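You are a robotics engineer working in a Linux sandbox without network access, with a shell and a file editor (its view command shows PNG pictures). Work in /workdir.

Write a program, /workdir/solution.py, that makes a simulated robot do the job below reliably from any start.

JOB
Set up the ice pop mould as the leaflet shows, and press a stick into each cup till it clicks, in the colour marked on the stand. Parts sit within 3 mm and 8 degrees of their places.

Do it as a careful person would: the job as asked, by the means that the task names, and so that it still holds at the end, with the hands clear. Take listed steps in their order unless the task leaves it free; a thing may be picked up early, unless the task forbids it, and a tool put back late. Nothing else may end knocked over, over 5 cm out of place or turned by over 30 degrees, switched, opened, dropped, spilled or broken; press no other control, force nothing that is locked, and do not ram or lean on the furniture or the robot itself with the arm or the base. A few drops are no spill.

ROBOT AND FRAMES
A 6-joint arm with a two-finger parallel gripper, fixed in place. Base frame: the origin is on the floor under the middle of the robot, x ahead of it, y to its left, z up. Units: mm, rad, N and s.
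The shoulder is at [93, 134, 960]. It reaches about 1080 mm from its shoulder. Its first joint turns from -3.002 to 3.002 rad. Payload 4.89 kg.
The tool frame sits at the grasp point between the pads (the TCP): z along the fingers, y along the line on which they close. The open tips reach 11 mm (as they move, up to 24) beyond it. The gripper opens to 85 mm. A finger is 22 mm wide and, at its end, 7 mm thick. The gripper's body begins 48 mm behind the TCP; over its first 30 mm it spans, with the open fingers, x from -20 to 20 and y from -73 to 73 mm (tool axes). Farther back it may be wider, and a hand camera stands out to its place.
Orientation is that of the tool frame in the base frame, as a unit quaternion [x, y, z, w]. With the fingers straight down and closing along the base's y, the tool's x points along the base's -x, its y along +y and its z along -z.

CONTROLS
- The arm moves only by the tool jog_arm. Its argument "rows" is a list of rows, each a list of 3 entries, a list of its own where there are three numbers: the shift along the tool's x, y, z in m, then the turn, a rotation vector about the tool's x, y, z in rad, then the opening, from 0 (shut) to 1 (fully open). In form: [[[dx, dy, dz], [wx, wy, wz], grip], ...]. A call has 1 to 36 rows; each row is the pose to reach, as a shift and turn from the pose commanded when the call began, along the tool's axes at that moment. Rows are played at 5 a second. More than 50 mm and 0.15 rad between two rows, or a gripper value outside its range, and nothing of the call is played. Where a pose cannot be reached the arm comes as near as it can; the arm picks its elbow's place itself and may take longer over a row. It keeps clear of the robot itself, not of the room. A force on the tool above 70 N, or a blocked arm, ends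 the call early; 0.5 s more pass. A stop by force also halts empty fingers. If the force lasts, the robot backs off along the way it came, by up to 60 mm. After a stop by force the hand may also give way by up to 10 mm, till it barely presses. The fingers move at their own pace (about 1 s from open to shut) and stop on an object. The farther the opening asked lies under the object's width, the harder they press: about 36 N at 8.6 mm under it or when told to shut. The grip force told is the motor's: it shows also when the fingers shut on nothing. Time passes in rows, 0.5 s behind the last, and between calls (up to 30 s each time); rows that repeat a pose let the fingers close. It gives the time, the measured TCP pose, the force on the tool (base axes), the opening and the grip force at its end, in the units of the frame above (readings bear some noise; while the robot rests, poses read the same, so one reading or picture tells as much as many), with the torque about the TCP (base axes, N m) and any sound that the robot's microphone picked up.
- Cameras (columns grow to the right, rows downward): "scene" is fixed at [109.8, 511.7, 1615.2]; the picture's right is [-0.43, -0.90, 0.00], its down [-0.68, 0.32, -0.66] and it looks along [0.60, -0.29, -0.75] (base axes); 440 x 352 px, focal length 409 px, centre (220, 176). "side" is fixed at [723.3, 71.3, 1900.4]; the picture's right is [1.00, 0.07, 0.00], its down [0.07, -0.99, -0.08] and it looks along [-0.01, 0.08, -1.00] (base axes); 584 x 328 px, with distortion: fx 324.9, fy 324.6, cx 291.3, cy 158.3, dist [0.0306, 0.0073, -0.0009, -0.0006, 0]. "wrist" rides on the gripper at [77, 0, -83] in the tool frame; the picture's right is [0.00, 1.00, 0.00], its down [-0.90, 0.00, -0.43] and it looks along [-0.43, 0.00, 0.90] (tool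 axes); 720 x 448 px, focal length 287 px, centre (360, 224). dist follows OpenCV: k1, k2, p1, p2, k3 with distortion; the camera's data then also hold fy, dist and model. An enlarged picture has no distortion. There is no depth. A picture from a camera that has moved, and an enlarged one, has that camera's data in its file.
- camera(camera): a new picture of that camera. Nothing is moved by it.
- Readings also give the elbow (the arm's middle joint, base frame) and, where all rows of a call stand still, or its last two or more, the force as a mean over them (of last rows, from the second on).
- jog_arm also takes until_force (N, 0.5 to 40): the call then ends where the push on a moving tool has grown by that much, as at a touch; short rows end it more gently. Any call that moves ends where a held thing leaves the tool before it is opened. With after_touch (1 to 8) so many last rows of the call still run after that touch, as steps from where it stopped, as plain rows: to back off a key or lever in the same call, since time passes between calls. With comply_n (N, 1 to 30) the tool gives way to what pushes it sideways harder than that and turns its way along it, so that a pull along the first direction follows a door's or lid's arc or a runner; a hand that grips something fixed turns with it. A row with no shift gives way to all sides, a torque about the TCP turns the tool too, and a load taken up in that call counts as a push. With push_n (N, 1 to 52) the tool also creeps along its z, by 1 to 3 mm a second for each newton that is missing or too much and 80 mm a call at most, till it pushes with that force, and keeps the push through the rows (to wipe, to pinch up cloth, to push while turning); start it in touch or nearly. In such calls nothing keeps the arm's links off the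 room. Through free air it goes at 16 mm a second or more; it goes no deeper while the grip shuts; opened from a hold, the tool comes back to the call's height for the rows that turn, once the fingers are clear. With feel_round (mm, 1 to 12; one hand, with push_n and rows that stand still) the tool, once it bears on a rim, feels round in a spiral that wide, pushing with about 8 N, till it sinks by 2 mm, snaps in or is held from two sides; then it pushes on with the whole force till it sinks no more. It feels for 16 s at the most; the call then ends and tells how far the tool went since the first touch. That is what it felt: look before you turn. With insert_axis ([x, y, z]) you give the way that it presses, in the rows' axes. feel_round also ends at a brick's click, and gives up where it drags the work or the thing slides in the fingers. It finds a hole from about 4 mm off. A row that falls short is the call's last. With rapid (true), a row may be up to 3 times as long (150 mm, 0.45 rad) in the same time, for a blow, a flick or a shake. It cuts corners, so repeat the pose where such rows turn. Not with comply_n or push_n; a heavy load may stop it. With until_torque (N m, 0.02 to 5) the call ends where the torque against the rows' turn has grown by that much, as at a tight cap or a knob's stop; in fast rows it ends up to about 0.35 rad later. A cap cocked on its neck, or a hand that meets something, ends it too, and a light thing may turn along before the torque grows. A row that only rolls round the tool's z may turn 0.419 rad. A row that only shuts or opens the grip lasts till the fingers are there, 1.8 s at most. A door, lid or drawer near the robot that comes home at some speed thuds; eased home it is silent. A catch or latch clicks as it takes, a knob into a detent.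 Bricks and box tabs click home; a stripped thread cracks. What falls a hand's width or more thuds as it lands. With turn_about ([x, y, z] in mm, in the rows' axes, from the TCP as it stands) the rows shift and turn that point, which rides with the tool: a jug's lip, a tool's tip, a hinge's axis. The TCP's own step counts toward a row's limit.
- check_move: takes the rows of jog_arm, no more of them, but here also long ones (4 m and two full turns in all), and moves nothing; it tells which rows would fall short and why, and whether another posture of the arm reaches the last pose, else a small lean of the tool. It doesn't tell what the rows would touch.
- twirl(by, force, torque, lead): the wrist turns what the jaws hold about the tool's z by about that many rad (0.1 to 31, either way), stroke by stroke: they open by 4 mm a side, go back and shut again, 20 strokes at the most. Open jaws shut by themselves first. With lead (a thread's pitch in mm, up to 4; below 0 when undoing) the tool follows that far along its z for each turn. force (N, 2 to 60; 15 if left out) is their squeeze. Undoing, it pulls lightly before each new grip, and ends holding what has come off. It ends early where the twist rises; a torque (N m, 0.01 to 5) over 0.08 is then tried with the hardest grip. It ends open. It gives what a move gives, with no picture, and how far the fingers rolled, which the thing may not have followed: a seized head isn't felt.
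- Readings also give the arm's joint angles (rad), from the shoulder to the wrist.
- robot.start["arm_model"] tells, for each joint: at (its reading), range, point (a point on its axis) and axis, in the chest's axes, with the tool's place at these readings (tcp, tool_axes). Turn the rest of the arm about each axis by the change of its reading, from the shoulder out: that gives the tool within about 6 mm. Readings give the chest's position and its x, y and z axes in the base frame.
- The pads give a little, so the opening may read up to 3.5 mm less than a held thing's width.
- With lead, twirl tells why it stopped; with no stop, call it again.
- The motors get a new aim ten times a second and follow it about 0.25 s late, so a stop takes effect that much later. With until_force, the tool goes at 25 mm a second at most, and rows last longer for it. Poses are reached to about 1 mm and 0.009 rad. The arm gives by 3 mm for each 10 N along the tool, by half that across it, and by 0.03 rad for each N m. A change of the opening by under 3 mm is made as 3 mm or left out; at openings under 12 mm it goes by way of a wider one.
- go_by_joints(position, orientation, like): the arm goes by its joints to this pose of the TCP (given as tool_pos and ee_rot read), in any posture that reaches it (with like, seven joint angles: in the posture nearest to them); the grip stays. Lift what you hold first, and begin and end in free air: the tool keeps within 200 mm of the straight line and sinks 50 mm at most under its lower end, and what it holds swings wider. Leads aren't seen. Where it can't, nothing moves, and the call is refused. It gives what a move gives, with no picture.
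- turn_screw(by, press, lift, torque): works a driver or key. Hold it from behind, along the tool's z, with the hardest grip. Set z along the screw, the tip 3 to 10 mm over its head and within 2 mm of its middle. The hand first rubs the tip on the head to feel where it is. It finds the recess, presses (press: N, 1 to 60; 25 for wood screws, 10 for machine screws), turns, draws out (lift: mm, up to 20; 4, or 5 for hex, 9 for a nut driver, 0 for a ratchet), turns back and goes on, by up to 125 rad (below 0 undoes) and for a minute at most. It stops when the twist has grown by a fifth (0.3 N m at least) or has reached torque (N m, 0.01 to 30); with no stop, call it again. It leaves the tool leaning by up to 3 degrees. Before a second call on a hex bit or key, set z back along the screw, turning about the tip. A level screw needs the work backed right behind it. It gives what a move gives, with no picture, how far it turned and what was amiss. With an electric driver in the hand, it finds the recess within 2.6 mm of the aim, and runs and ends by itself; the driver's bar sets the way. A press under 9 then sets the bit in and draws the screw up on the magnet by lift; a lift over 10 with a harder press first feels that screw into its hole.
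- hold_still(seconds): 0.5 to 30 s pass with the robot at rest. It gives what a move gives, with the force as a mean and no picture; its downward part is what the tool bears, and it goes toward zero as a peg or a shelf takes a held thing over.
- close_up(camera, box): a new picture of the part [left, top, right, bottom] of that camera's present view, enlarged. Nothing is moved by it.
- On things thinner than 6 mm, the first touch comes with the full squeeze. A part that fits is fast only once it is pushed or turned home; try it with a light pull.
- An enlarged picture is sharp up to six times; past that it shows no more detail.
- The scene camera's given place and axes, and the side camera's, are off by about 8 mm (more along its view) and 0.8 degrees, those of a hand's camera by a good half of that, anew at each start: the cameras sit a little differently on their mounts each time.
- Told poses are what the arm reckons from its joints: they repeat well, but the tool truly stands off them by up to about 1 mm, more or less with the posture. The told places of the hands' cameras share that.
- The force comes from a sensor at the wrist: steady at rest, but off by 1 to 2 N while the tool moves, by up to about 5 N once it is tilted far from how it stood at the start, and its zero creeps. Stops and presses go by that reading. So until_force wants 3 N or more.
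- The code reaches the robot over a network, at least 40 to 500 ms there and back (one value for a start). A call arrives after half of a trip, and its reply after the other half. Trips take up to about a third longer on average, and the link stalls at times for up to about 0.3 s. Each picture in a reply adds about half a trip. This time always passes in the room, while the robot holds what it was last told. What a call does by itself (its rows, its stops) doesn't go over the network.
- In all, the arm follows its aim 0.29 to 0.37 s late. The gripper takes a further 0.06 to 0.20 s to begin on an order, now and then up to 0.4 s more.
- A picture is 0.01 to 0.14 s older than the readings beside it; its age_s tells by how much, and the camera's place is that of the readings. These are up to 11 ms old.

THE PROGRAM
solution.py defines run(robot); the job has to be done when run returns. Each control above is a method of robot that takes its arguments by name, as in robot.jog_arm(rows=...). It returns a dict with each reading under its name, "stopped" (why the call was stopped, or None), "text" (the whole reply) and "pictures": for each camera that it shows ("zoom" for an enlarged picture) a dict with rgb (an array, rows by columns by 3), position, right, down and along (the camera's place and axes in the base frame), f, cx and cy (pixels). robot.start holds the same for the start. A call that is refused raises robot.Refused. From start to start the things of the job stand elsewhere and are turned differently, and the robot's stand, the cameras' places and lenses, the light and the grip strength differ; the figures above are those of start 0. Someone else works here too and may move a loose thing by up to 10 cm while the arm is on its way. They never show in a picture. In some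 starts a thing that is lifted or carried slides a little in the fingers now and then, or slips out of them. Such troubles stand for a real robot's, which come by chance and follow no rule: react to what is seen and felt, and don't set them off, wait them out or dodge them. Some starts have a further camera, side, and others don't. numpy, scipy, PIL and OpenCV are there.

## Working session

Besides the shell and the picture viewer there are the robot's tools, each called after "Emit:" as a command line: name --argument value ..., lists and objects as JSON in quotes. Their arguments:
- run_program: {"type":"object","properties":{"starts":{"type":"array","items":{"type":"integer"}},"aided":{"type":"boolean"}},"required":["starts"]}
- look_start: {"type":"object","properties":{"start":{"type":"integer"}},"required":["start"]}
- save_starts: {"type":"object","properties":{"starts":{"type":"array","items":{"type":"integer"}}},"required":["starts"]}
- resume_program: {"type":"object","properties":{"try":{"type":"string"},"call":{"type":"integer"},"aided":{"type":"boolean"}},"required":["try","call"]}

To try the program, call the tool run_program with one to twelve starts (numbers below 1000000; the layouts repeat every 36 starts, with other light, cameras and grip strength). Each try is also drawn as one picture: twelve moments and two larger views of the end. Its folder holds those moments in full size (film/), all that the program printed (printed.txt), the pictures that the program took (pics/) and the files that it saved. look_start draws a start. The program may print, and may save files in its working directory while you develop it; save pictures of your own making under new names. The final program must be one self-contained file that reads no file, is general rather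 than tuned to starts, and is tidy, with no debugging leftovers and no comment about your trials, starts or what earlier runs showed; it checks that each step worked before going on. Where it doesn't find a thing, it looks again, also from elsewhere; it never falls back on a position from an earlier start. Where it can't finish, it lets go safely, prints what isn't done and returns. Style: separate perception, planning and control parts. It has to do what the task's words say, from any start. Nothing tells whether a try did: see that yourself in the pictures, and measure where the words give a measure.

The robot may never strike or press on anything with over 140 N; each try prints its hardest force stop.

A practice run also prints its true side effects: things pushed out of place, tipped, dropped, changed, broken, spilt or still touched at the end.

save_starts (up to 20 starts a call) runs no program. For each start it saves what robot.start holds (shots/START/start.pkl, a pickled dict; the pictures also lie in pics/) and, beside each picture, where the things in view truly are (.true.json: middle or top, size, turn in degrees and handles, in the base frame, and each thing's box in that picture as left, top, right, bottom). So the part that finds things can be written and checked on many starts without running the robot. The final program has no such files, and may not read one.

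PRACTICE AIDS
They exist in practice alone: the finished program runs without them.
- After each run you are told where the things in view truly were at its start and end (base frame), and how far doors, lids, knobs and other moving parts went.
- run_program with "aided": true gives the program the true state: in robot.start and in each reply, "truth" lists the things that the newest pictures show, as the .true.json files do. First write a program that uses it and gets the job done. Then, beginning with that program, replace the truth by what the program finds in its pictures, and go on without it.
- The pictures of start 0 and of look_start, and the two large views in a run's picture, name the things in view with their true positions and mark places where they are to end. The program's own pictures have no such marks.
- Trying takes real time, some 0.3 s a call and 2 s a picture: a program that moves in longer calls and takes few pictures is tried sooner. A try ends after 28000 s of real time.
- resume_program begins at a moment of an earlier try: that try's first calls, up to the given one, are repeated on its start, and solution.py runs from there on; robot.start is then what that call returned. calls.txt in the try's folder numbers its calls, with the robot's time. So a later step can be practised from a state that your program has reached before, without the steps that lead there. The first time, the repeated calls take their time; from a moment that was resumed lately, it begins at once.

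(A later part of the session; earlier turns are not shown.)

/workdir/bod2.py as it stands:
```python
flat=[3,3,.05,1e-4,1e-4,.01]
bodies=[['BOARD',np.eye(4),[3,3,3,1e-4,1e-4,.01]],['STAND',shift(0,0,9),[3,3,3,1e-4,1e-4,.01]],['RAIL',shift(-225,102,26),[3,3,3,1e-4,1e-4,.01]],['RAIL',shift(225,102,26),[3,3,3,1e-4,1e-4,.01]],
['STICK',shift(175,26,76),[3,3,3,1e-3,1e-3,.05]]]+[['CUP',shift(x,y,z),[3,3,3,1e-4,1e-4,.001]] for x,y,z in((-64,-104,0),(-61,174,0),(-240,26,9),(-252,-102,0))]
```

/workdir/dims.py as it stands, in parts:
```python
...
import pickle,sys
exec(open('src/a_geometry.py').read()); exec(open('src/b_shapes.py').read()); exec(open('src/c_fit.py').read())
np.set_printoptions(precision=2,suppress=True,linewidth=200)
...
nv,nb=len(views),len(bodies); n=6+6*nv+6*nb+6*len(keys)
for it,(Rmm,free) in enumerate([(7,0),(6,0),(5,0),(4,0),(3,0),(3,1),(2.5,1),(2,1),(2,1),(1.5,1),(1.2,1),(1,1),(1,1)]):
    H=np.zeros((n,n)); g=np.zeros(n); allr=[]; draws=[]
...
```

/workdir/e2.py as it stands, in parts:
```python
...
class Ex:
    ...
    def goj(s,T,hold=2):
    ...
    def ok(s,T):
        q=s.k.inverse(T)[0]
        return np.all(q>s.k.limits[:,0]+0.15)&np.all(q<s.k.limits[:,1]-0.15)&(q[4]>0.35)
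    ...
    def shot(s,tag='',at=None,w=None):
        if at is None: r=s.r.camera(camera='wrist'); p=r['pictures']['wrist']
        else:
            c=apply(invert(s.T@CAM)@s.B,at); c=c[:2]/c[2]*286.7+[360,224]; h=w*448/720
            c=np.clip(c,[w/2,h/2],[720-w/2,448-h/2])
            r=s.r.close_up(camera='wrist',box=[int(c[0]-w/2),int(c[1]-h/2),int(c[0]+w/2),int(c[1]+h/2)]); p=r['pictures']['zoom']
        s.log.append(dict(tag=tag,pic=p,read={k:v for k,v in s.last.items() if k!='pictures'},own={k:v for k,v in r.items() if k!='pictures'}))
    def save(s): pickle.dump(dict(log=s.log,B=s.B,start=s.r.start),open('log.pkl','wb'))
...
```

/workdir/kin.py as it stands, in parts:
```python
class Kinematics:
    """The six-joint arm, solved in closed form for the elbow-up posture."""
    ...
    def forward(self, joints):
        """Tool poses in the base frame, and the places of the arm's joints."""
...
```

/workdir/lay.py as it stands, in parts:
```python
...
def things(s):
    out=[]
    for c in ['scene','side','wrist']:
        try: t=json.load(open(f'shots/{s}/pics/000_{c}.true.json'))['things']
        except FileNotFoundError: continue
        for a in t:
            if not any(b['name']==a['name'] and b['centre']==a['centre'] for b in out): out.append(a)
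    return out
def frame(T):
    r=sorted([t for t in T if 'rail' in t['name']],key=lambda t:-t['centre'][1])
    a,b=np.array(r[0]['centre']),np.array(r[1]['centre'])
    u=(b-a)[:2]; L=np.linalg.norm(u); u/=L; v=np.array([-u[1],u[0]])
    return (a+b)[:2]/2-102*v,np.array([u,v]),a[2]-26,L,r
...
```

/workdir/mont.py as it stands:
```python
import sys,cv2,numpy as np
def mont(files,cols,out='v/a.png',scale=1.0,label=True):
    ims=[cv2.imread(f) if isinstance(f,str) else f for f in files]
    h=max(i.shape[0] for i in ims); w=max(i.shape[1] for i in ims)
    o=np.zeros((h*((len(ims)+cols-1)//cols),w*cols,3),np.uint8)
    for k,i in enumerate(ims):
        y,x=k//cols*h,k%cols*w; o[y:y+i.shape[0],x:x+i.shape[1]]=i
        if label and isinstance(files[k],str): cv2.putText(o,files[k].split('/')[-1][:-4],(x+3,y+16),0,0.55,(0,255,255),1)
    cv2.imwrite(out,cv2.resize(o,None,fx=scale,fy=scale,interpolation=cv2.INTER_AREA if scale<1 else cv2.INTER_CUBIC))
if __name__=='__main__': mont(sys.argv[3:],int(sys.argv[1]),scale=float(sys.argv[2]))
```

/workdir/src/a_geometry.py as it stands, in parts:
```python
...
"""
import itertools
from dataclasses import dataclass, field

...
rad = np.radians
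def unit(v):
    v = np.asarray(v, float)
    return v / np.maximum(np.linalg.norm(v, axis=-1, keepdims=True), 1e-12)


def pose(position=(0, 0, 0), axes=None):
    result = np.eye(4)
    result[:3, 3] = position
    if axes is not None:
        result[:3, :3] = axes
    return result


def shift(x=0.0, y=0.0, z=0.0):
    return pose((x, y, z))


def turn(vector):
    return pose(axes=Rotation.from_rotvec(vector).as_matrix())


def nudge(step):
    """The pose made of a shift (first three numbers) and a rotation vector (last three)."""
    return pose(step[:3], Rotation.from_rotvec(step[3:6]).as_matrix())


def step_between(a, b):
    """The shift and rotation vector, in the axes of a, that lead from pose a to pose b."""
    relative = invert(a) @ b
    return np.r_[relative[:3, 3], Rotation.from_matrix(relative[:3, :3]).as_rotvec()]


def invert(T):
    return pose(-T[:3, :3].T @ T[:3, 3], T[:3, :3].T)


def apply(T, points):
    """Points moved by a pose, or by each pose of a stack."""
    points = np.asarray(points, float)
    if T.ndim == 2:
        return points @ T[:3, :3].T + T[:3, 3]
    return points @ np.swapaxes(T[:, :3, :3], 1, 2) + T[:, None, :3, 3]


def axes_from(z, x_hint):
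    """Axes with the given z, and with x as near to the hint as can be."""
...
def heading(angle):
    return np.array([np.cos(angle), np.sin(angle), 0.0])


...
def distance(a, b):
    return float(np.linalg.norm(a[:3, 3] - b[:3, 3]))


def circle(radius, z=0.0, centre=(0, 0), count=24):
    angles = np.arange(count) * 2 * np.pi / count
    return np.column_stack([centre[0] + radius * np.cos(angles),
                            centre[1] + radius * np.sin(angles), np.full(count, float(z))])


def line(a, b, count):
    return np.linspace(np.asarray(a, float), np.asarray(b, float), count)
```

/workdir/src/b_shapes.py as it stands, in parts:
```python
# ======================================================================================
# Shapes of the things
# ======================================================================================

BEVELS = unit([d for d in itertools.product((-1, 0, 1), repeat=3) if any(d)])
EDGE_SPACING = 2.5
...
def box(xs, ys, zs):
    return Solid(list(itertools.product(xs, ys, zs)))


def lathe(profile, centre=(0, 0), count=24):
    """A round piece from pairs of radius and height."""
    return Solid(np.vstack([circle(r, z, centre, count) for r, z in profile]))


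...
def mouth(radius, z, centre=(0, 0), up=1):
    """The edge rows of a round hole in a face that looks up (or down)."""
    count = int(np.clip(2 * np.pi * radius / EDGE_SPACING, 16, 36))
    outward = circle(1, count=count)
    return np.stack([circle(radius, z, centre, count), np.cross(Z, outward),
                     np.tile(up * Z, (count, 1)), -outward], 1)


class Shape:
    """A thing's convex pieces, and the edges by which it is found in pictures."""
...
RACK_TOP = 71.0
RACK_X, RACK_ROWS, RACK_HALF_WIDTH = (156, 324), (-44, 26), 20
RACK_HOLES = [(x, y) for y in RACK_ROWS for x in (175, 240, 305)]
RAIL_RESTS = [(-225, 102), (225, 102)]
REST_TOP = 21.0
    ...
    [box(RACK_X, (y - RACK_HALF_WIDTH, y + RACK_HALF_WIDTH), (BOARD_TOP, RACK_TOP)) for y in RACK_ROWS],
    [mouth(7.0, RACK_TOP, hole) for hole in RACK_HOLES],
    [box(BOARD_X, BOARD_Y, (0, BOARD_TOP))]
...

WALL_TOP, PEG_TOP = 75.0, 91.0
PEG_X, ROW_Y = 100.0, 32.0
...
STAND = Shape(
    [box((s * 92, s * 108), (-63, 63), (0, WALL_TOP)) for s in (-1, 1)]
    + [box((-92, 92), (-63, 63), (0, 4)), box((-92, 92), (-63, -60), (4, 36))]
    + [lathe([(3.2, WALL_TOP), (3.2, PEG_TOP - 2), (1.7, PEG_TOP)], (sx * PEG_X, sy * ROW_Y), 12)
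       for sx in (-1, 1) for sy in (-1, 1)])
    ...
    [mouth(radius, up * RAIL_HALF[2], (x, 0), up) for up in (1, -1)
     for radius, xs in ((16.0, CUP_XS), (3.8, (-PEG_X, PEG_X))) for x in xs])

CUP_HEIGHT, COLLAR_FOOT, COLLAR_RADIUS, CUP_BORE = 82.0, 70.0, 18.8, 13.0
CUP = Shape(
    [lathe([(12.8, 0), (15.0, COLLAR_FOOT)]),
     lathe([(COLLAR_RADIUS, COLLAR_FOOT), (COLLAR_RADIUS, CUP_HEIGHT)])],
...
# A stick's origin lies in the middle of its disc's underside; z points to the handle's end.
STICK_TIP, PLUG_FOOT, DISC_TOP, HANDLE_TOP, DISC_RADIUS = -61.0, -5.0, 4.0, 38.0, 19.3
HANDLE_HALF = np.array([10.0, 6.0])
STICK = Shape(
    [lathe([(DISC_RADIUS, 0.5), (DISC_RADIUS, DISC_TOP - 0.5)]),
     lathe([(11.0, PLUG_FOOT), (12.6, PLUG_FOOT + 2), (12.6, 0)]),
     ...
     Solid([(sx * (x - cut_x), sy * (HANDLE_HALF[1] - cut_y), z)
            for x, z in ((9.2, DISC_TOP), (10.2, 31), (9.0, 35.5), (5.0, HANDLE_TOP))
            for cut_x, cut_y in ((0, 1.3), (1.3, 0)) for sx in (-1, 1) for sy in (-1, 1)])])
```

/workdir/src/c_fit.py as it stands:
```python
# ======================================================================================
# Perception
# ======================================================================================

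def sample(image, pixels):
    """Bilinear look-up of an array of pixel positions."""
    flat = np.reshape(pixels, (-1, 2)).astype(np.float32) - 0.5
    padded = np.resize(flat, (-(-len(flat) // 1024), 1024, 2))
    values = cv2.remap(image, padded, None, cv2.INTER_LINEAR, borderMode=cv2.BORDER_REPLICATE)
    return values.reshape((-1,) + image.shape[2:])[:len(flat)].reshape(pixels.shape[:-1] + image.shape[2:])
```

View /workdir/v/a.png

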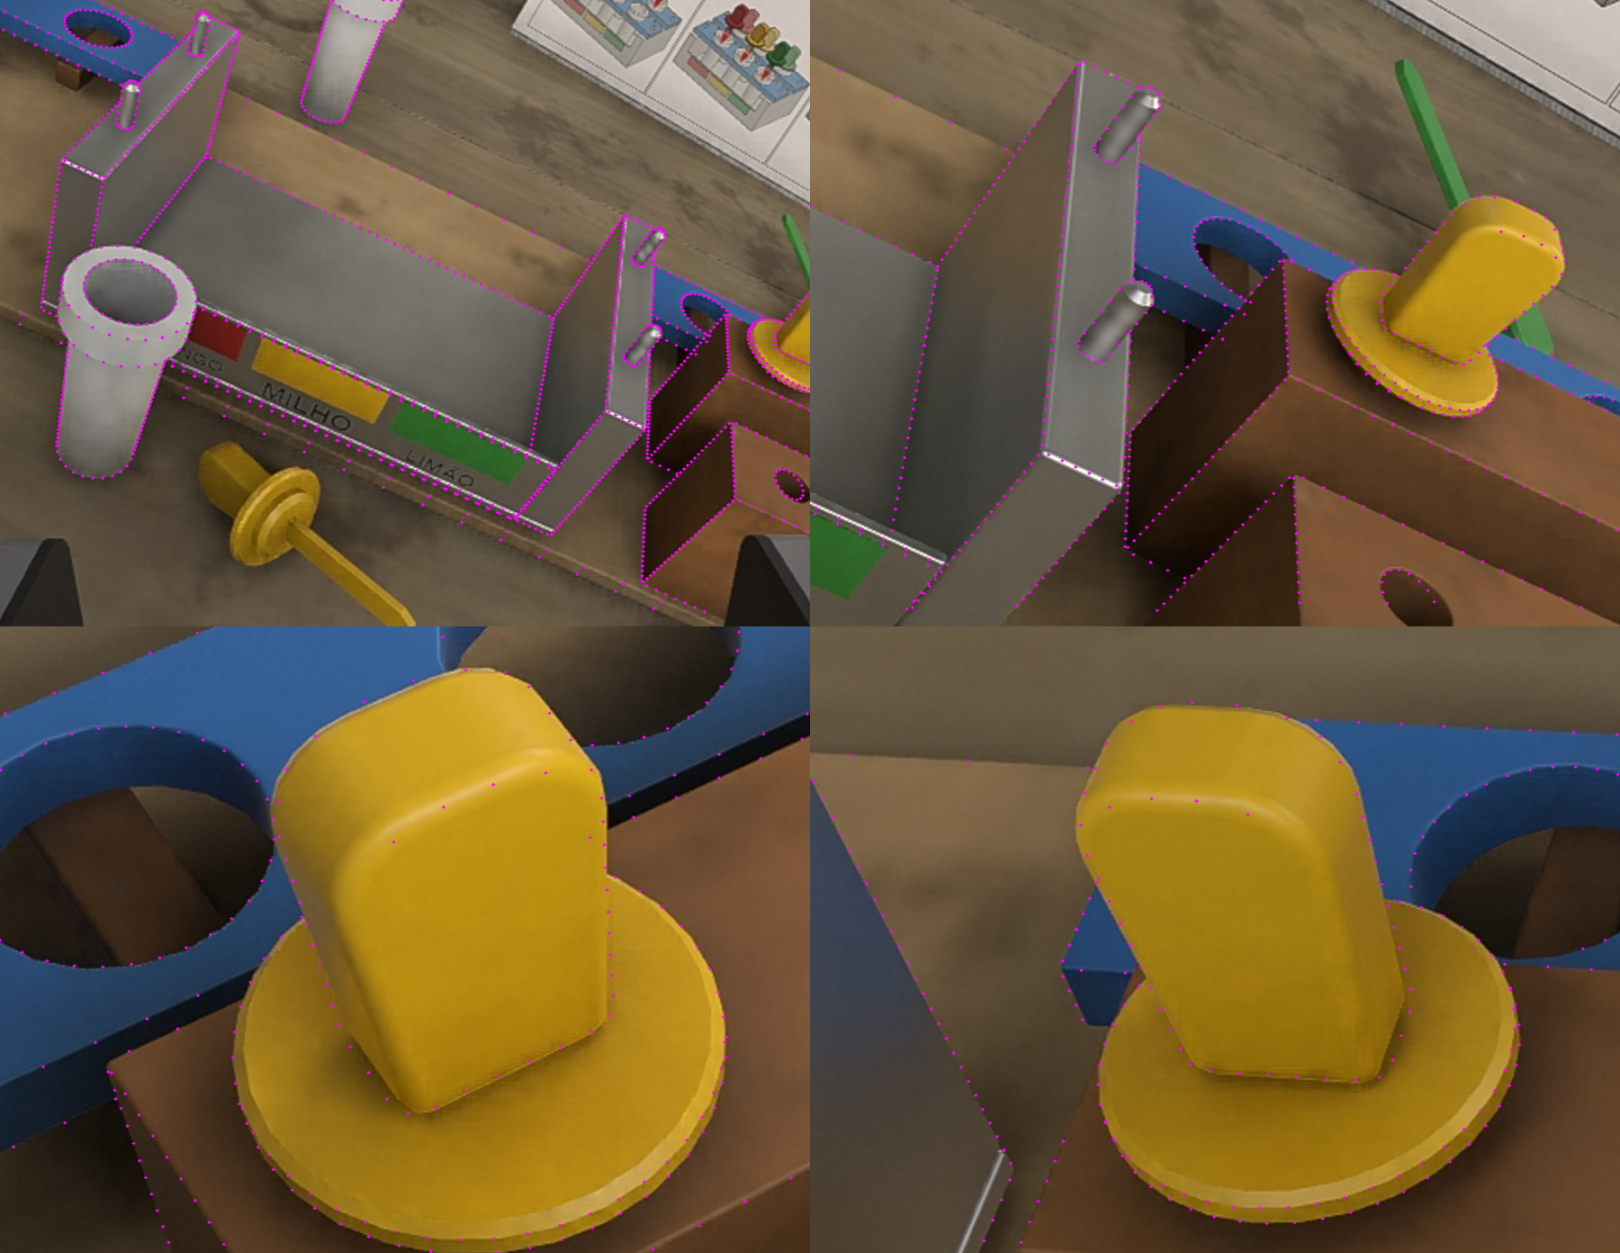

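```bash
cd /workdir; python3 - <<'E'
s=open('src/b_shapes.py').read()
s=s.replace("(156, 324), (-44, 26), 20","(152.5, 327.5), (-43.5, 25.5), 20").replace("WALL_TOP, PEG_TOP = 75.0, 91.0","WALL_TOP, PEG_TOP = 74.0, 91.0")
s=s.replace("(-63, 63), (0, WALL_TOP)","(-64, 64), (0, WALL_TOP)").replace("box((-92, 92), (-63, 63), (0, 4)), box((-92, 92), (-63, -60), (4, 36))","box((-92, 92), (-64, 64), (0, 6)), box((-92, 92), (-64, -61), (6, 38))")
s=s.replace("(3.2, WALL_TOP), (3.2, PEG_TOP - 2), (1.7, PEG_TOP)","(3.0, WALL_TOP), (3.0, PEG_TOP - 1.5), (1.5, PEG_TOP)").replace("(3.8, (-PEG_X","(3.4, (-PEG_X")
s=s.replace("82.0, 70.0, 18.8, 13.0","82.0, 70.0, 19.7, 13.45").replace("(12.8, 0), (15.0, COLLAR_FOOT)","(12.0, 0), (13.2, 1.5), (15.5, COLLAR_FOOT)")
s=s.replace("38.0, 19.3","38.0, 19.7").replace("lathe([(DISC_RADIUS, 0.5), (DISC_RADIUS, DISC_TOP - 0.5)])","lathe([(DISC_RADIUS, 0), (DISC_RADIUS, DISC_TOP - 1), (DISC_RADIUS - 1, DISC_TOP)])")
s=s.replace("((9.2, DISC_TOP), (10.2, 31), (9.0, 35.5), (5.0, HANDLE_TOP))","((9.8, DISC_TOP), (11.0, 31), (9.6, 35.5), (5.5, HANDLE_TOP))").replace("[10.0, 6.0]","[11.0, 6.0]")
open('src/b_shapes.py','w').write(s)
E
sed -i 's/\[(7,0),(6,0),(5,0),(4,0),(3,0),(3,1)/[(7,0),(5,0),(4,0),(3,0),(2,0),(2,1)/; s/(2.5,1),(2,1),(2,1),(1.5,1)/(2,1),(1.5,1)/' dims.py; python3 dims.py runs/006_start2/log.pkl 29 bod2.py
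```

```text
median resid mm 0.16716394262368123 mount [-2.81 -0.93 -2.69 -2.3  -4.16  4.2 ]
slack rms [0.06 0.07 0.05 0.34 0.28 0.18]
BOARD [ 0.49  0.69 -1.  ] yaw 0.01 tilt 0.0
STAND [0.39 1.05 8.54] yaw 0.04 tilt 0.0
RAIL [-224.65  102.07   24.82] yaw 0.03 tilt 0.0
RAIL [225.61 102.25  24.87] yaw 0.06 tilt 0.0
STICK [175.54  26.22  75.46] yaw 0.09 tilt 0.03
CUP [ -62.52 -103.95   -0.88] yaw -0.0 tilt 0.0
CUP [-60.62 173.23  -0.88] yaw -0.0 tilt 0.0
CUP [-239.63   26.08    8.04] yaw 0.0 tilt 0.0
CUP [-251.6  -101.99   -0.93] yaw -0.0 tilt 0.0
('BOARD', 0) mid [239.97 -43.53  40.01] half [89.86 19.93 30.79] z [ 9.22 70.8 ]
('BOARD', 1) mid [240.04  25.49  39.82] half [89.91 20.   30.89] z [ 8.93 70.72]
('BOARD', 2) mid [ 0.03 35.22  5.13] half [339.91 102.33   3.25] z [1.88 8.38]
('BOARD', 3) mid [175.04 -43.57  70.91] half [7.26 7.25 0.  ] z [70.91 70.91]
('BOARD', 4) mid [240.06 -43.56  70.92] half [7.19 7.26 0.  ] z [70.92 70.92]
('BOARD', 5) mid [305.02 -43.52  70.93] half [7.05 7.06 0.  ] z [70.93 70.93]
('BOARD', 7) mid [240.1   25.49  70.87] half [7.25 7.21 0.  ] z [70.87 70.87]
('BOARD', 8) mid [305.05  25.49  70.9 ] half [7.13 7.1  0.  ] z [70.9 70.9]
('STAND', 0) mid [-100.      0.26   37.16] half [ 7.47 63.76 35.86] z [ 1.31 73.02]
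('STAND', 1) mid [100.11   0.12  37.76] half [ 7.74 63.59 35.25] z [ 2.5  73.01]
('STAND', 2) mid [-0.06 -0.31  3.65] half [92.68 64.23  2.57] z [1.08 6.23]
('STAND', 3) mid [ -0.21 -62.68  22.23] half [91.9   1.53 16.63] z [ 5.59 38.86]
('STAND', 4) mid [-100.04  -31.93   81.98] half [2.92 3.02 8.42] z [73.57 90.4 ]
('STAND', 5) mid [-100.05   32.07   82.07] half [3.   2.96 8.49] z [73.58 90.56]
('STAND', 6) mid [100.09 -32.02  82.09] half [3.05 3.04 8.53] z [73.56 90.61]
('STAND', 7) mid [100.15  32.    82.05] half [3.05 3.07 8.51] z [73.54 90.57]
('RAIL', 0) mid [0.02 0.09 0.15] half [110.07  22.02   4.71] z [-4.56  4.86]
('RAIL', 1) mid [-56.02   0.03   4.95] half [16.06 16.02  0.  ] z [4.95 4.95]
('RAIL', 2) mid [-0.   -0.03  4.97] half [15.94 15.96  0.  ] z [4.97 4.97]
('RAIL', 3) mid [56.06  0.    4.96] half [15.98 15.93  0.  ] z [4.96 4.96]
('RAIL', 4) mid [-100.08   -0.01    4.95] half [3.43 3.36 0.  ] z [4.95 4.95]
('RAIL', 5) mid [100.04  -0.09   5.  ] half [3.43 3.34 0.  ] z [5. 5.]
('CUP', 0) mid [ 0.03 -0.02 35.  ] half [15.52 15.56 34.13] z [ 0.87 69.13]
('CUP', 1) mid [ 0.01 -0.02 76.  ] half [19.69 19.71  5.99] z [70.01 81.99]
('CUP', 2) mid [ 0.02  0.03 81.97] half [13.41 13.44  0.  ] z [81.97 81.97]
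('STICK', 0) mid [-0.   -0.01  2.02] half [19.53 19.55  1.57] z [0.45 3.59]
('STICK', 1) mid [-0.02  0.05 -2.47] half [12.71 12.44  2.38] z [-4.85 -0.09]
('STICK', 3) mid [ 0.02 -0.03 20.94] half [10.97  5.55 16.4 ] z [ 4.54 37.34]
```

```bash
cd /workdir; python3 - <<'E'
s=open('src/b_shapes.py').read()
s=s.replace("(152.5, 327.5)","(150, 330)").replace("mouth(7.0, RACK_TOP","mouth(7.2, RACK_TOP").replace("(-225, 102), (225, 102)","(-225, 101.5), (225, 101.5)").replace("38.0, 19.7","38.0, 19.6")
s=s.replace("lathe([(DISC_RADIUS, 0), (DISC_RADIUS, DISC_TOP - 1), (DISC_RADIUS - 1, DISC_TOP)])","lathe([(DISC_RADIUS - 1, 0), (DISC_RADIUS, 1), (DISC_RADIUS, DISC_TOP - 1), (DISC_RADIUS - 1, DISC_TOP)])")
s+='''@dataclass(eq=False)
class Body:
    """A thing on the table. A part that has been put in its place knows its seat."""
    kind: str
    shape: Shape
    pose: np.ndarray
    tint: str = None
    seat: object = None
    tries: int = 0

    def at(self, new_pose):
        return Body(self.kind, self.shape, new_pose, self.tint)

    @property
    def middle(self):
        return apply(self.pose, (self.shape.corners.min(0) + self.shape.corners.max(0)) / 2)

    def entry(self, eye, points, grow=0.0):
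        inverse = invert(self.pose)
        eye, points = apply(inverse, eye), apply(inverse, points)
        return np.min([solid.entry(eye, points, grow) for solid in self.shape.solids], axis=0)

    def gap(self, points):
        local = apply(invert(self.pose), points)
        return np.min([solid.gap(local) for solid in self.shape.solids], axis=0)


def beads(a, b, radius):
    """Balls (rows of x, y, z and radius) that fill a rod."""
    count = int(np.linalg.norm(np.subtract(b, a)) / (0.9 * radius)) + 2
    return np.column_stack([line(a, b, count), np.full(count, radius)])


FULL_OPENING = 85.0
CAMERA_IN_TOOL = pose((77.0, 0.0, -82.3), axes_from((-0.4305, 0, 0.9026), Y))


def finger_tip(opening):
    """How far the tips reach beyond the TCP at an opening; the linkage swings them forward."""
    return np.sqrt(57.5 ** 2 - (opening / 2 - 5.6) ** 2) - 33.0


@functools.lru_cache(maxsize=None)
def hand_balls(opening):
    """The gripper and its camera as balls in the tool frame: the finger pads, and all the rest."""
    face, tip = opening / 2, finger_tip(opening)
    inner = np.array([face + 7.6, tip - 44.0])
    outer = inner + (18.0, -6.5)
    swing = 0.8 * (1 - opening / FULL_OPENING) - 0.117
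    crank = np.array([30.6 + 31.7 * np.cos(swing), -83.5 + 31.7 * np.sin(swing)])
    pads = [beads((x, face + 3.7, tip - 3.7), (x, face + 3.7, tip - 35), 3.7)[::2] for x in (-7.3, 0, 7.3)]
    pads += [beads((-9.5, face + y, tip - 1.5), (9.5, face + y, tip - 1.5), 1.5)[::5] for y in (1.5, 5.5)]
    links = [((face + 8, tip - 13), (face + 11, tip - 33), 5.0, (-3, 3)),
             (inner + (6, 4), outer, 8.0, (-7, 7)),
             (inner, (13.2, -77.5), 7.5, (-13, 0, 13)),
             (outer, crank, 8.0, (-7, 7)),
             (crank, (30.6, -83.5), 10.0, (0,))]
    rest = [beads((x, *a), (x, *b), radius) for a, b, radius, xs in links for x in xs]
    pads, rest = (np.vstack([np.vstack(group) * (1, side, 1, 1) for side in (1, -1)]) for group in (pads, rest))
    body = [beads((0, 0, -100), (0, 0, -150), 42.0), beads((0, -18, -88), (0, 18, -88), 29.0),
            beads((82, -8, -96), (82, 8, -96), 20.0), beads((40, 0, -122), (80, 0, -105), 12.0),
            beads((-38, -10, -122), (-38, 10, -122), 20.0)]
    return pads, np.vstack([rest] + body)


'''
open('src/b_shapes.py','w').write(s)
s=open('src/a_geometry.py').read().replace("import itertools\nfrom dataclasses import dataclass, field","import functools\nimport itertools\nfrom dataclasses import dataclass")
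open('src/a_geometry.py','w').write(s)
E
python3 -c "
import pickle,numpy as np
from scipy.spatial.transform import Rotation as Rot
P=[];A=[]
for s in range(36):
    S=pickle.load(open(f'shots/{s}/start.pkl','rb')); w=S['pictures']['wrist']; Rt=Rot.from_quat(S['ee_rot']).as_matrix()
    P.append(Rt.T@(w['position']-S['tool_pos'])); A.append(Rt.T@w['along'])
print(np.mean(P,0),np.std(P,0),np.mean(A,0),np.std(A,0))
"
cat > e4.py <<'E'
def run(robot):
    a=Ex(robot)
    sc=robot.start['pictures']['scene']; c=np.array(sc['position'])
    tgt=c+np.array(sc['along'])*560; print(tgt)
    ax=unit(np.array(sc['along'])*[1,1,0]); n=0
    for x,g in ((np.cross(Z,ax),1.0),(ax,1.0),(ax,0.15),(-ax,0.5)):
        T=pose(tgt-[0,0,60],axes_from(-Z,x)); 
        if not a.ok(T): T=pose(tgt-[0,0,60],axes_from(-Z,-x))
        a.g=g; a.goj(T,6); a.shot('w')
        d=apply(a.T,(0,0,-70))-c; u=sc['cx']+sc['f']*(d@sc['right'])/(d@sc['along']); v=sc['cy']+sc['f']*(d@sc['down'])/(d@sc['along'])
        r=robot.close_up(camera='scene',box=[int(u-100),int(v-80),int(u+100),int(v+80)])
        a.log.append(dict(tag='s',pic=r['pictures']['zoom'],read={k:v for k,v in a.last.items() if k!='pictures'}))
    a.save()
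E
cat src/a_geometry.py kin.py e2.py e4.py > solution.py
```

```text
[ 7.69529382e+01  2.37386875e-02 -8.22155434e+01] [0.44057902 0.44572695 0.20410697] [-4.30227779e-01  5.57880661e-05  9.02716506e-01] [0.00098715 0.00107622 0.00046895]
```

Emit:
run_program --starts '[0]' --aided true

```text
start 0: the program ran to its end; ended at 29 s after 14 calls; force stops 0; side effects: none; picture: runs/007_start0/film.png
truly, at the start (base frame, mm): blue rail middle [655.0, 464.0, 766.0], turned -45.0 degrees; blue rail middle [973.0, 146.0, 766.0], turned -45.0 degrees; mould cup middle [529.0, 569.0, 781.0], turned -155.0 degrees; mould cup middle [440.0, 391.0, 781.0], turned -31.0 degrees; mould cup middle [542.0, 260.0, 781.0], turned 57.0 degrees; mould cup middle [514.0, 332.0, 781.0], turned 67.0 degrees; mould cup middle [563.0, 405.0, 790.0], turned 180.0 degrees; mould cup middle [629.0, 195.0, 781.0], turned 18.0 degrees; red pop stick middle [1008.0, -37.0, 758.0], turned 29.0 degrees; yellow pop stick middle [785.0, 22.0, 763.0], turned -101.0 degrees; green pop stick middle [955.0, 13.0, 802.0], turned -128.0 degrees; red pop stick middle [969.0, -91.0, 763.0], turned -71.0 degrees; yellow pop stick middle [884.0, 127.0, 804.0], turned -45.0 degrees; green pop stick middle [898.0, 64.0, 799.0], turned 147.0 degrees; mould stand middle [742.0, 233.0, 794.0], turned -45.0 degrees; mould board middle [767.0, 258.0, 775.0], turned -45.0 degrees
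truly, at the end (base frame, mm): blue rail middle [655.0, 464.0, 766.0], turned -45.0 degrees; blue rail middle [973.0, 146.0, 766.0], turned -45.0 degrees; mould cup middle [529.0, 569.0, 781.0], turned -155.0 degrees; mould cup middle [440.0, 391.0, 781.0], turned -31.0 degrees; mould cup middle [542.0, 260.0, 781.0], turned 57.0 degrees; mould cup middle [514.0, 332.0, 781.0], turned 67.0 degrees; mould cup middle [563.0, 405.0, 790.0], turned 180.0 degrees; mould cup middle [629.0, 195.0, 781.0], turned 18.0 degrees; red pop stick middle [1008.0, -37.0, 758.0], turned 29.0 degrees; yellow pop stick middle [785.0, 22.0, 763.0], turned -101.0 degrees; green pop stick middle [955.0, 13.0, 802.0], turned -128.0 degrees; red pop stick middle [969.0, -91.0, 763.0], turned -71.0 degrees; yellow pop stick middle [884.0, 127.0, 804.0], turned -45.0 degrees; green pop stick middle [898.0, 64.0, 799.0], turned 147.0 degrees
[ 443.56   351.988 1194.864]
```

```bash
cd /workdir; sed -i 's/pose((77.0, 0.0, -82.3), axes_from((-0.4305, 0, 0.9026), Y))/pose((77.0, 0.0, -82.2), axes_from((-0.4302, 0, 0.9027), Y))/' src/b_shapes.py; cat > t_hand.py <<'E'
import pickle
exec(open('src/a_geometry.py').read()); exec(open('src/b_shapes.py').read()); exec(open('kin.py').read())
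from mont import mont
L=pickle.load(open('runs/007_start0/log.pkl','rb')); K=Kinematics(L['start']); ims=[]
for e in L['log']:
    p=e['pic']; r=e['read']; T=pose(r['tool_pos'],Rotation.from_quat(r['ee_rot']).as_matrix())
    C=pose(p['position'],Rotation.from_matrix(np.array([p['right'],p['down'],p['along']]).T).as_matrix())
    k=1 if e['tag']=='w' else 1.7
    im=cv2.resize(p['rgb'][...,::-1],None,fx=k,fy=k); im=(255*(im/255)**0.6).astype('u1')
    b=np.vstack(hand_balls(r['opening']))
    if e['tag']=='w': b=b[b[:,0]<35]
    P=apply(invert(C)@T,b[:,:3]); m=np.zeros(im.shape[:2],'u1')
    off=np.array([0,0]) if e['tag']=='w' else np.array(eval(__import__('sys').argv[1]))
    for x,rr in zip(P,b[:,3]):
        if x[2]>10: cv2.circle(m,tuple(((x[:2]/x[2]*p['f']+[p['cx'],p['cy']])*k+off).astype(int)),int(rr/x[2]*p['f']*k+.5),255,-1)
    cv2.drawContours(im,cv2.findContours(m,cv2.RETR_LIST,1)[0],-1,(255,0,255),1); ims.append(im); print(r['opening'],p['f']*k/P[:,2].mean())
mont(ims[1::2]+ims[4::2],2)
E
python3 t_hand.py "(0,0)"
```

```text
85.1 4.017777471825234
85.1 2.6722334592325705
85.1 4.029861140621062
85.1 2.6650421799427857
13.3 3.5305386934697904
13.3 2.6326343704282653
42.5 3.6095766321371623
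42.5 2.650480823202333
```

View /workdir/v/a.png

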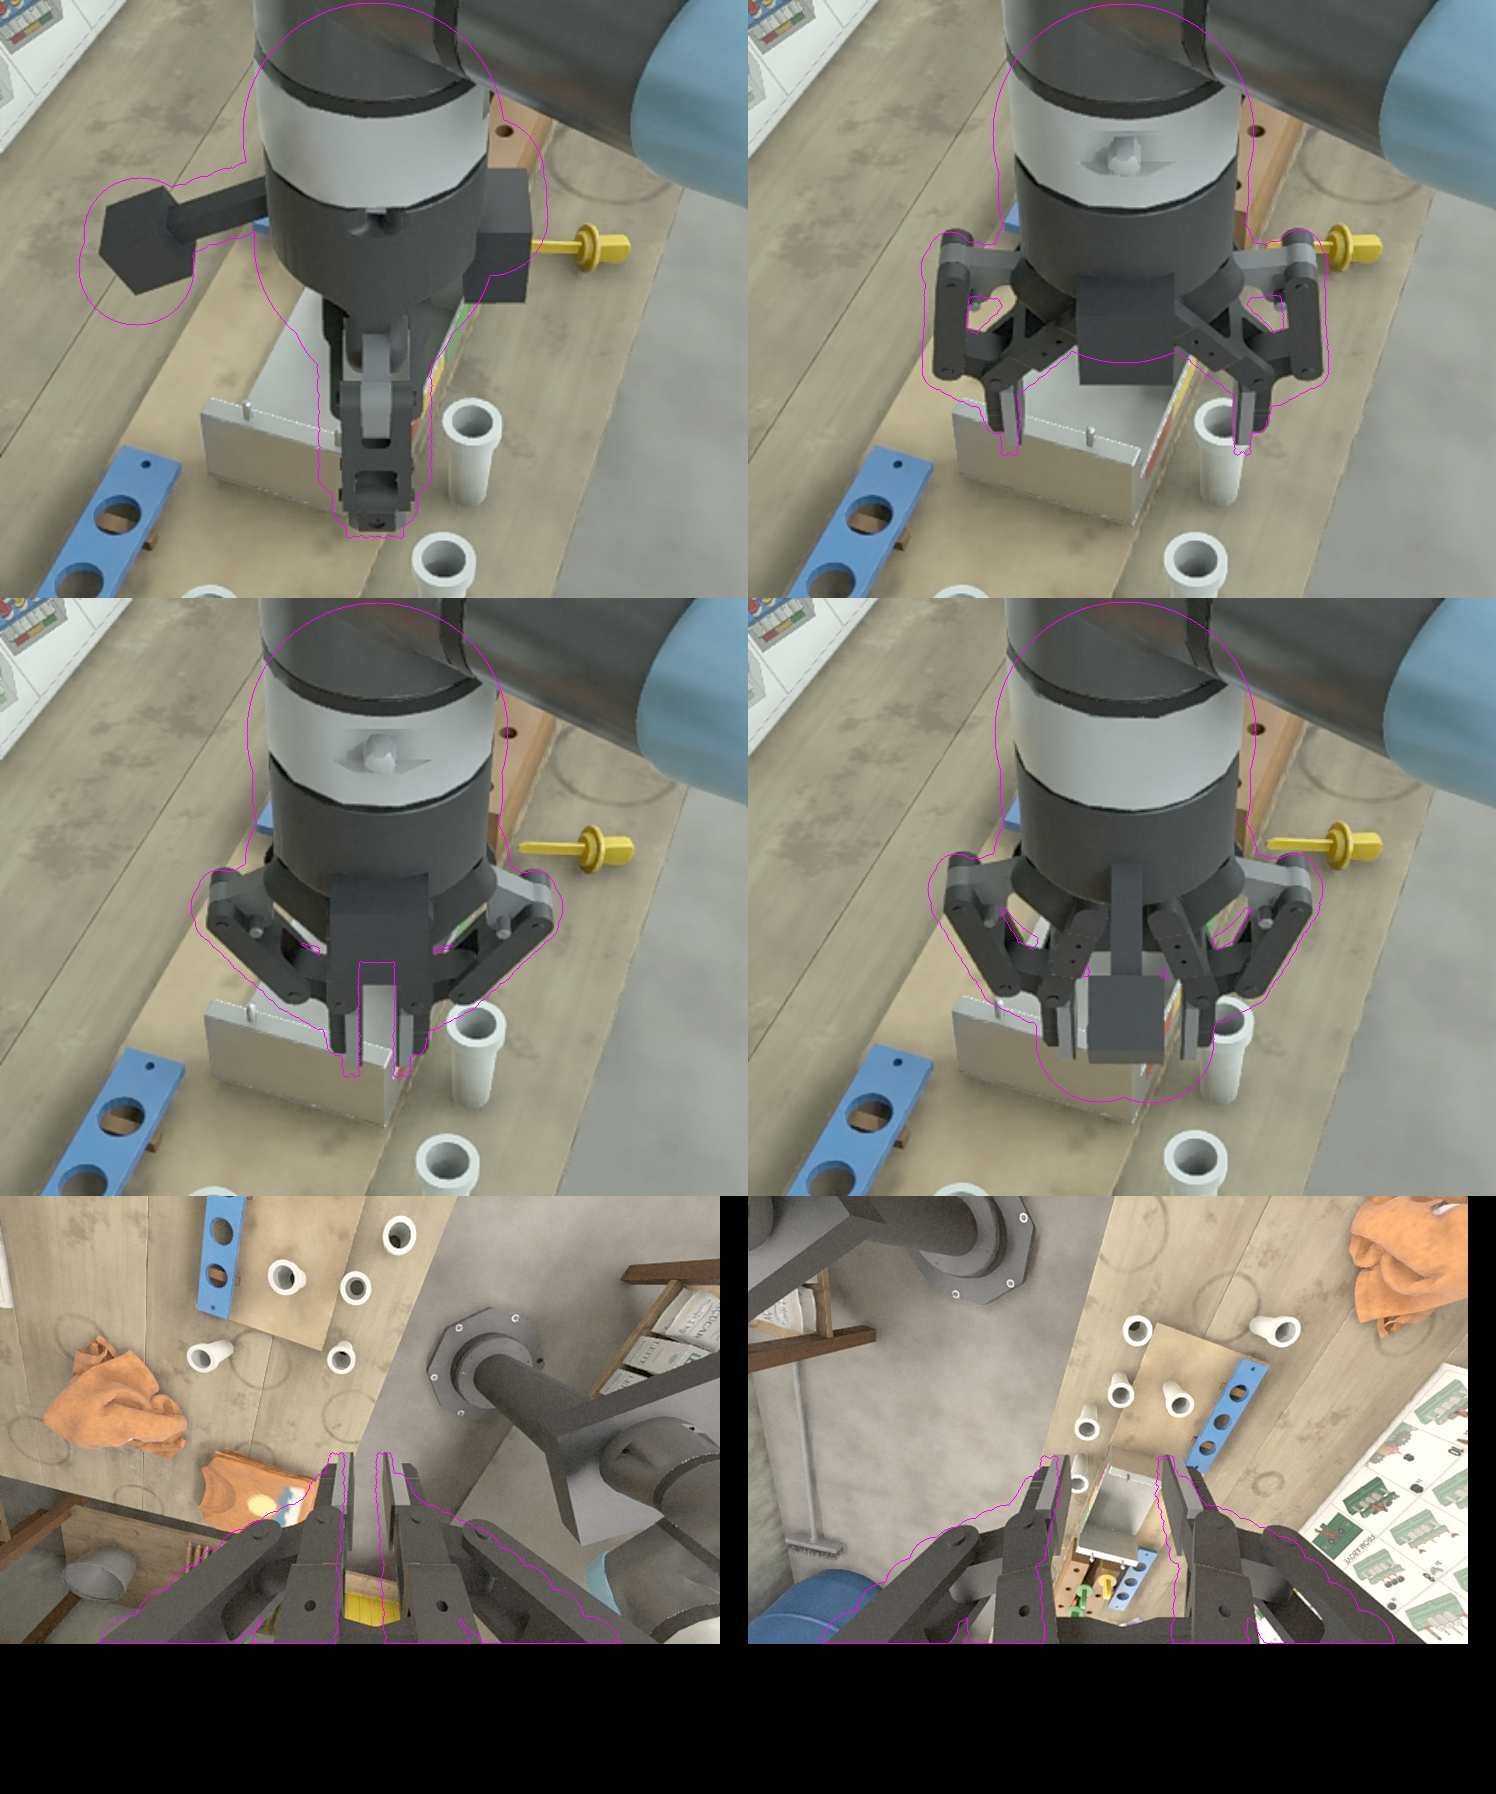

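```bash
cd /workdir; python3 - <<'E'
s=open('src/b_shapes.py').read()
s=s.replace("((face + 8, tip - 13), (face + 11, tip - 33), 5.0, (-3, 3))","((face + 8, tip - 11), (face + 9.5, tip - 33), 5.0, (-3, 3))")
s=s.replace("""beads((82, -8, -96), (82, 8, -96), 20.0), beads((40, 0, -122), (80, 0, -105), 12.0),
            beads((-38, -10, -122), (-38, 10, -122), 20.0)]""","""beads((84, -5, -96), (84, 5, -96), 21.0), beads((40, 0, -122), (80, 0, -105), 12.0)]
    body += [beads((-42, y, -108), (-42, y, -82), 17.0) for y in (-8, 8)]""")
open('src/b_shapes.py','w').write(s)
k=open('kin.py').read()
open('src/e_space.py','w').write('''# ======================================================================================
# Planning
# ======================================================================================

'''+k+'''
JOINT_MARGINS = np.array([0.1, 0.1, 0.12, 0.08, 0.1, 0.07])
WRIST_MARGIN = 0.3      # keeps the fifth joint off its singular position
FAR = 40.0              # gaps are not measured beyond this


class Space:
    """What the arm can reach and what it would touch. Poses are in the board's frame."""

    def __init__(self, start):
        self.kinematics = Kinematics(start)
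        self.frame = np.eye(4)

    @property
    def shoulder(self):
        return apply(invert(self.frame), self.kinematics.origin)

    def joints(self, tools):
        return self.kinematics.inverse(self.frame @ np.asarray(tools))

    def tools(self, joints):
        return invert(self.frame) @ self.kinematics.forward(joints)[0]

    def allowed(self, joints, share=1.0):
        low, high = self.kinematics.limits.T
        inside = (joints > low + share * JOINT_MARGINS) & (joints < high - share * JOINT_MARGINS)
        return inside.all(-1) & (np.sin(joints[..., 4]) > share * WRIST_MARGIN)

    def _balls(self, joints, opening, load):
        """Centres and radii of balls round hand, load and arm, and the hand's gap to the forearm."""
        tools, places = self.kinematics.forward(joints)
        elbow, wrist, knuckle, centre = places
        pads, rest = hand_balls(float(round(opening)))
        hand = np.vstack([pads, rest + (0, 0, 0, 2.0)] + ([] if load is None else [load]))
        centres, radii = [apply(tools, hand[:, :3])], [hand[:, 3]]
        across, z = unit(knuckle - wrist), tools[:, :3, 2]
        for a, b, count, radius in ((elbow, elbow + 140 * across, 3, 68), (elbow, wrist, 11, 48),
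                                    (wrist - 5 * across, knuckle, 5, 48), (knuckle, centre, 4, 48),
                                    (centre - 12 * z, centre + 90 * z, 4, 46)):
            centres.append(np.linspace(a, b, count, axis=1))
            radii.append(np.full(count, radius))
        big = hand[:, 3] > 9
        apart = np.linalg.norm(centres[0][:, big, None] - centres[2][:, None], axis=-1).min(-1)
        own_gap = (apart - hand[big, 3]).min(-1) - 60
        return apply(invert(self.frame), np.concatenate(centres, 1)), np.concatenate(radii), own_gap

    def gaps(self, joints, opening, bodies, load=None):
        """For each posture, the least gap to the table, to the arm itself and to each body."""
        centres, radii, own_gap = self._balls(np.atleast_2d(joints), opening, load)
        return np.column_stack([(centres[..., 2] - radii).min(1), own_gap,
                                ball_gaps(centres, radii, bodies)]).clip(max=FAR)

    def along(self, first, last, straight):
        """Closely spaced postures between two others, with the TCP on a line or left to swing."""
        ends = self.tools([first, last])
        count = int(max(distance(*ends) / 8, np.abs(last - first).max() / 0.04)) + 2
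        joints = np.linspace(first, last, count)
        if straight:
            tools = self.tools(joints)
            tools[:, :3, 3] = line(ends[0, :3, 3], ends[1, :3, 3], count)
            joints = self.joints(tools)
            if not self.allowed(joints[1:-1], 0.5).all() or np.abs(np.diff(joints, axis=0)).max() > 0.2:
                return None
        return joints

    def raised(self, tool, height):
        """The posture with the tool at least this high, drawn toward the robot if need be."""
        if tool[2, 3] >= height:
            return self.joints(tool)[0]
        inward = unit((self.shoulder - tool[:3, 3]) * (1, 1, 0))
        tools = [pose((height - tool[2, 3]) * Z + pull * inward) @ tool for pull in range(0, 240, 15)]
        joints = self.joints(tools)
        joints = joints[self.allowed(joints) & (abs(joints[:, 5] - self.joints(tool)[0, 5]) < 1)]
        return joints[0] if len(joints) else None

    def route(self, start, goal, opening, bodies, load=None, room=20.0):
        """The lowest clear path from one tool pose to another, or None."""
        ends = self.joints([start, goal])
        if not np.isfinite(ends).all():
            return None
        at_ends = self.gaps(ends, opening, bodies, load).clip(max=room + 1.5) - 1.5
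        for straight, height in sorted(itertools.product((True, False), (0, 130, 170, 210, 260, 330, 420)),
                                       key=lambda option: option[1] + 120 * (not option[0])):
            stops = [ends[0], self.raised(start, height), self.raised(goal, height), ends[1]]
            if any(stop is None for stop in stops):
                continue
            legs = [self.along(a, b, straight) for a, b in zip(stops, stops[1:])]
            if any(leg is None for leg in legs):
                continue
            joints = np.vstack(legs)
            tools = self.tools(joints)
            travelled = np.linalg.norm(tools[:, None, :3, 3] - np.array([start, goal])[:, :3, 3], axis=-1)
            needed = (at_ends + 0.3 * travelled[..., None]).min(1).clip(max=room)
            if (self.gaps(joints, opening, bodies, load) >= needed).all():
                return tools
        return None


def ball_gaps(centres, radii, bodies):
    """The least gap between each set of balls and each body, up to FAR."""
    result = np.full((len(centres), len(bodies)), FAR)
    top = max((apply(body.pose, body.shape.corners)[:, 2].max() for body in bodies), default=0)
    sets, balls = np.nonzero(centres[..., 2] - radii < top + FAR)
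    points, sizes = centres[sets, balls], radii[balls]

    def box_gap(places, low, high):
        return np.linalg.norm(np.maximum(np.maximum(low - places, places - high), 0), axis=1)

    for column, body in enumerate(bodies):
        corners = apply(body.pose, body.shape.corners)
        near = np.flatnonzero(box_gap(points, corners.min(0), corners.max(0)) - sizes < FAR)
        local = apply(invert(body.pose), points[near])
        for solid in body.shape.solids:
            gap = box_gap(local, solid.low, solid.high) - sizes[near]
            close = gap < FAR / 2
            gap[close] = np.maximum(solid.gap(local[close]) - sizes[near][close],
                                    np.where(gap[close] > -sizes[near][close], gap[close], -np.inf))
            np.minimum.at(result[:, column], sets[near], gap)
    return result


def aimed(eye, target, roll):
    """The tool pose whose camera, at the eye, sees the target a little above the fingers."""
    camera = pose(eye, axes_from(np.subtract(target, eye), np.cross(-Z, heading(roll))))
    return camera @ turn(-0.2 * X) @ invert(CAMERA_IN_TOOL)


def overview_pose(space, eye, target, roll):
    """A reachable tool pose as near as can be to a wanted view."""
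    inward = unit((space.shoulder - eye) * (1, 1, 0))
    tools = np.array([aimed(eye + pull * inward, target, roll + rad(extra))
                      for pull in range(0, 400, 20) for extra in (0, 15, -15, 30, -30)])
    tools = tools[space.allowed(space.joints(tools), 1.5)]
    return tools[0] if len(tools) else None


''')
E
cat > src/c_fit.py <<'E'
# ======================================================================================
# Perception
# ======================================================================================

def sample(image, pixels):
    """Bilinear look-up of an array of pixel positions."""
    flat = np.reshape(pixels, (-1, 2)).astype(np.float32) - 0.5
    padded = np.resize(flat, (len(flat) // 1024 + 1, 1024, 2))
    values = cv2.remap(image, padded, None, cv2.INTER_LINEAR, borderMode=cv2.BORDER_REPLICATE)
    return values.reshape((-1,) + image.shape[2:])[:len(flat)].reshape(pixels.shape[:-1] + image.shape[2:])


def told_camera(picture):
    axes = np.column_stack([picture["right"], picture["down"], picture["along"]])
    return pose(picture["position"], Rotation.from_matrix(axes).as_matrix())


E
cat > src/g_arm.py <<'E'
# ======================================================================================
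# Control
# ======================================================================================

class Setback(Exception):
    """A step did not work out; the job looks again and plans anew."""


MAX_ROWS = 36


def paced(tools, step, angle=0.13):
    """Poses along a path, one for each row, starting and ending softly."""
    steps = np.array([step_between(a, b) for a, b in zip(tools, tools[1:])])
    effort = np.maximum(np.linalg.norm(steps[:, :3], axis=1) / step, np.linalg.norm(steps[:, 3:], axis=1) / angle)
    progress = np.r_[0, np.cumsum(effort + 1e-9)]
    count = int(np.ceil(progress[-1]))
    speeds = np.r_[1 / 3, 2 / 3, np.ones(count - 2), 2 / 3, 1 / 3] if count > 2 else np.ones(count)
    places = np.interp(np.cumsum(speeds) / speeds.sum() * progress[-1], progress, np.arange(len(tools)))
    index = np.minimum(places.astype(int), len(steps) - 1)
    return [tools[i] @ nudge(steps[i] * (place - i)) for i, place in zip(index, places)]


class Arm:
    """Moves the arm, works the gripper and takes pictures. Poses are in the board's frame."""

    def __init__(self, robot, space):
        self.robot, self.space = robot, space
        self.reply = robot.start
        self.asked_opening = FULL_OPENING
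        self.bias = np.eye(4)

    @property
    def reading(self):
        return pose(self.reply["tool_pos"], Rotation.from_quat(self.reply["ee_rot"]).as_matrix())

    @property
    def pose(self):
        """The tool's pose, brought into line with the latest picture's camera pose."""
        return invert(self.space.frame) @ self.reading @ self.bias

    @property
    def opening(self):
        return self.reply["opening"]

    def play(self, tools, rest=0, **options):
        """Sends one row for each pose, then rests; tells whether all rows were played."""
        tools, origin = list(tools) + [tools[-1]] * rest, self.pose
        grip = float(np.clip(self.asked_opening / FULL_OPENING, 0, 1))
        for first in range(0, len(tools), MAX_ROWS):
            batch = tools[first:first + MAX_ROWS]
            steps = [step_between(origin, tool) for tool in batch]
            rows = [[(step[:3] / 1000).tolist(), step[3:].tolist(), grip] for step in steps]
            self.reply = self.robot.jog_arm(rows=rows, **options)
            if self.reply["stopped"]:
                return False
            origin = batch[-1]
        return True

    def follow(self, path, step=40.0, rest=2):
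        return self.play(paced([self.pose] + list(path[1:]), step), rest)

    def move(self, tool, step=20.0, rest=0, **options):
        """A straight move."""
        return self.play(paced([self.pose, tool], step), rest, **options)

    def set_opening(self, opening):
        self.asked_opening = opening
        self.play([self.pose], rest=1)


E
cat > dev.py <<'E'
import pickle
def truth_frame(robot):
    r=sorted([t for t in robot.start['truth'] if 'rail' in t['name']],key=lambda t:-t['centre'][1])
    a,b=np.array(r[0]['centre']),np.array(r[1]['centre'])
    return pose((a+b)/2,axes_from(Z,unit([1,-1,0])))@shift(0,-101.5,-26)
OVERVIEWS=[((-330,-140,400),(-300,20,0),90),((0,-250,330),(0,0,30),90),((290,-160,400),(280,10,0),90),
        ((250,60,400),(300,40,0),0),((60,190,400),(140,50,0),-40),((-250,170,400),(-230,30,0),200),((-40,0,420),(-40,40,0),140)]
def run(robot):
    sp=Space(robot.start); arm=Arm(robot,sp); sp.frame=truth_frame(robot); log=[]
    env=[Body('x',Shape([],plain=[box((-500,500),(-180,300),(0,150)),box((-500,500),(300,700),(0,330))]),np.eye(4))]
    for e,t,r in OVERVIEWS:
        T=overview_pose(sp,np.array(e,float),t,rad(r)); p=sp.route(arm.pose,T,85,env)
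        if p is None: print('no route',e); continue
        if not arm.follow(p): print(arm.reply['text'])
        rep=robot.camera(camera='wrist')
        log.append(dict(pic=rep['pictures']['wrist'],read={k:v for k,v in arm.reply.items() if k!='pictures'},err=step_between(T,arm.pose)))
    print(arm.reply['time'],np.abs([l['err'] for l in log]).max(0).round(3))
    pickle.dump(dict(log=log,B=sp.frame,start=robot.start),open('log.pkl','wb'))
E
cat src/a_geometry.py src/b_shapes.py src/c_fit.py src/e_space.py src/g_arm.py dev.py > solution.py
cat > t_route.py <<'E'
import time
exec(open('solution.py').read())
from lay import things
class R: pass
for s in range(36):
    r=R(); r.start=pickle.load(open(f'shots/{s}/start.pkl','rb')); r.start['truth']=things(s)
    sp=Space(r.start); arm=Arm(r,sp); sp.frame=truth_frame(r); cur=arm.pose; out=[]; t0=time.time()
    env=[Body('x',Shape([],plain=[box((-500,500),(-180,300),(0,150)),box((-500,500),(300,700),(0,330))]),np.eye(4))]
    for e,t,ro in OVERVIEWS:
        T=overview_pose(sp,np.array(e,float),t,rad(ro)); p=sp.route(cur,T,85,env)
        out.append((int(np.linalg.norm((T@CAMERA_IN_TOOL)[:3,3]-e)),None if p is None else len(paced(p,40))))
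        if p is not None: cur=T
    if s%4==0 or any(o[1] is None for o in out): print(s,out,round(time.time()-t0,1))
E
python3 t_route.py
```

```text
0 [(0, 22), (0, 11), (0, 10), (0, 40), (60, 8), (19, 27), (0, 8)] 0.2
4 [(0, 22), (0, 11), (0, 10), (0, 40), (0, 8), (0, 22), (0, 11)] 0.1
8 [(0, 21), (0, 11), (0, 10), (0, 40), (40, 8), (19, 27), (0, 9)] 0.1
12 [(0, 22), (0, 11), (0, 10), (0, 40), (20, 8), (0, 27), (0, 9)] 0.1
16 [(0, 21), (0, 11), (0, 10), (0, 40), (20, 8), (0, 25), (0, 9)] 0.1
20 [(0, 22), (0, 11), (0, 10), (0, 40), (0, 9), (0, 18), (0, 11)] 0.1
24 [(0, 21), (0, 11), (0, 10), (0, 42), (60, 8), (20, 27), (0, 9)] 0.1
28 [(0, 21), (0, 11), (0, 10), (0, 40), (19, 8), (0, 25), (0, 9)] 0.1
32 [(0, 22), (0, 11), (0, 10), (19, 40), (80, 8), (39, 27), (0, 8)] 0.1
```

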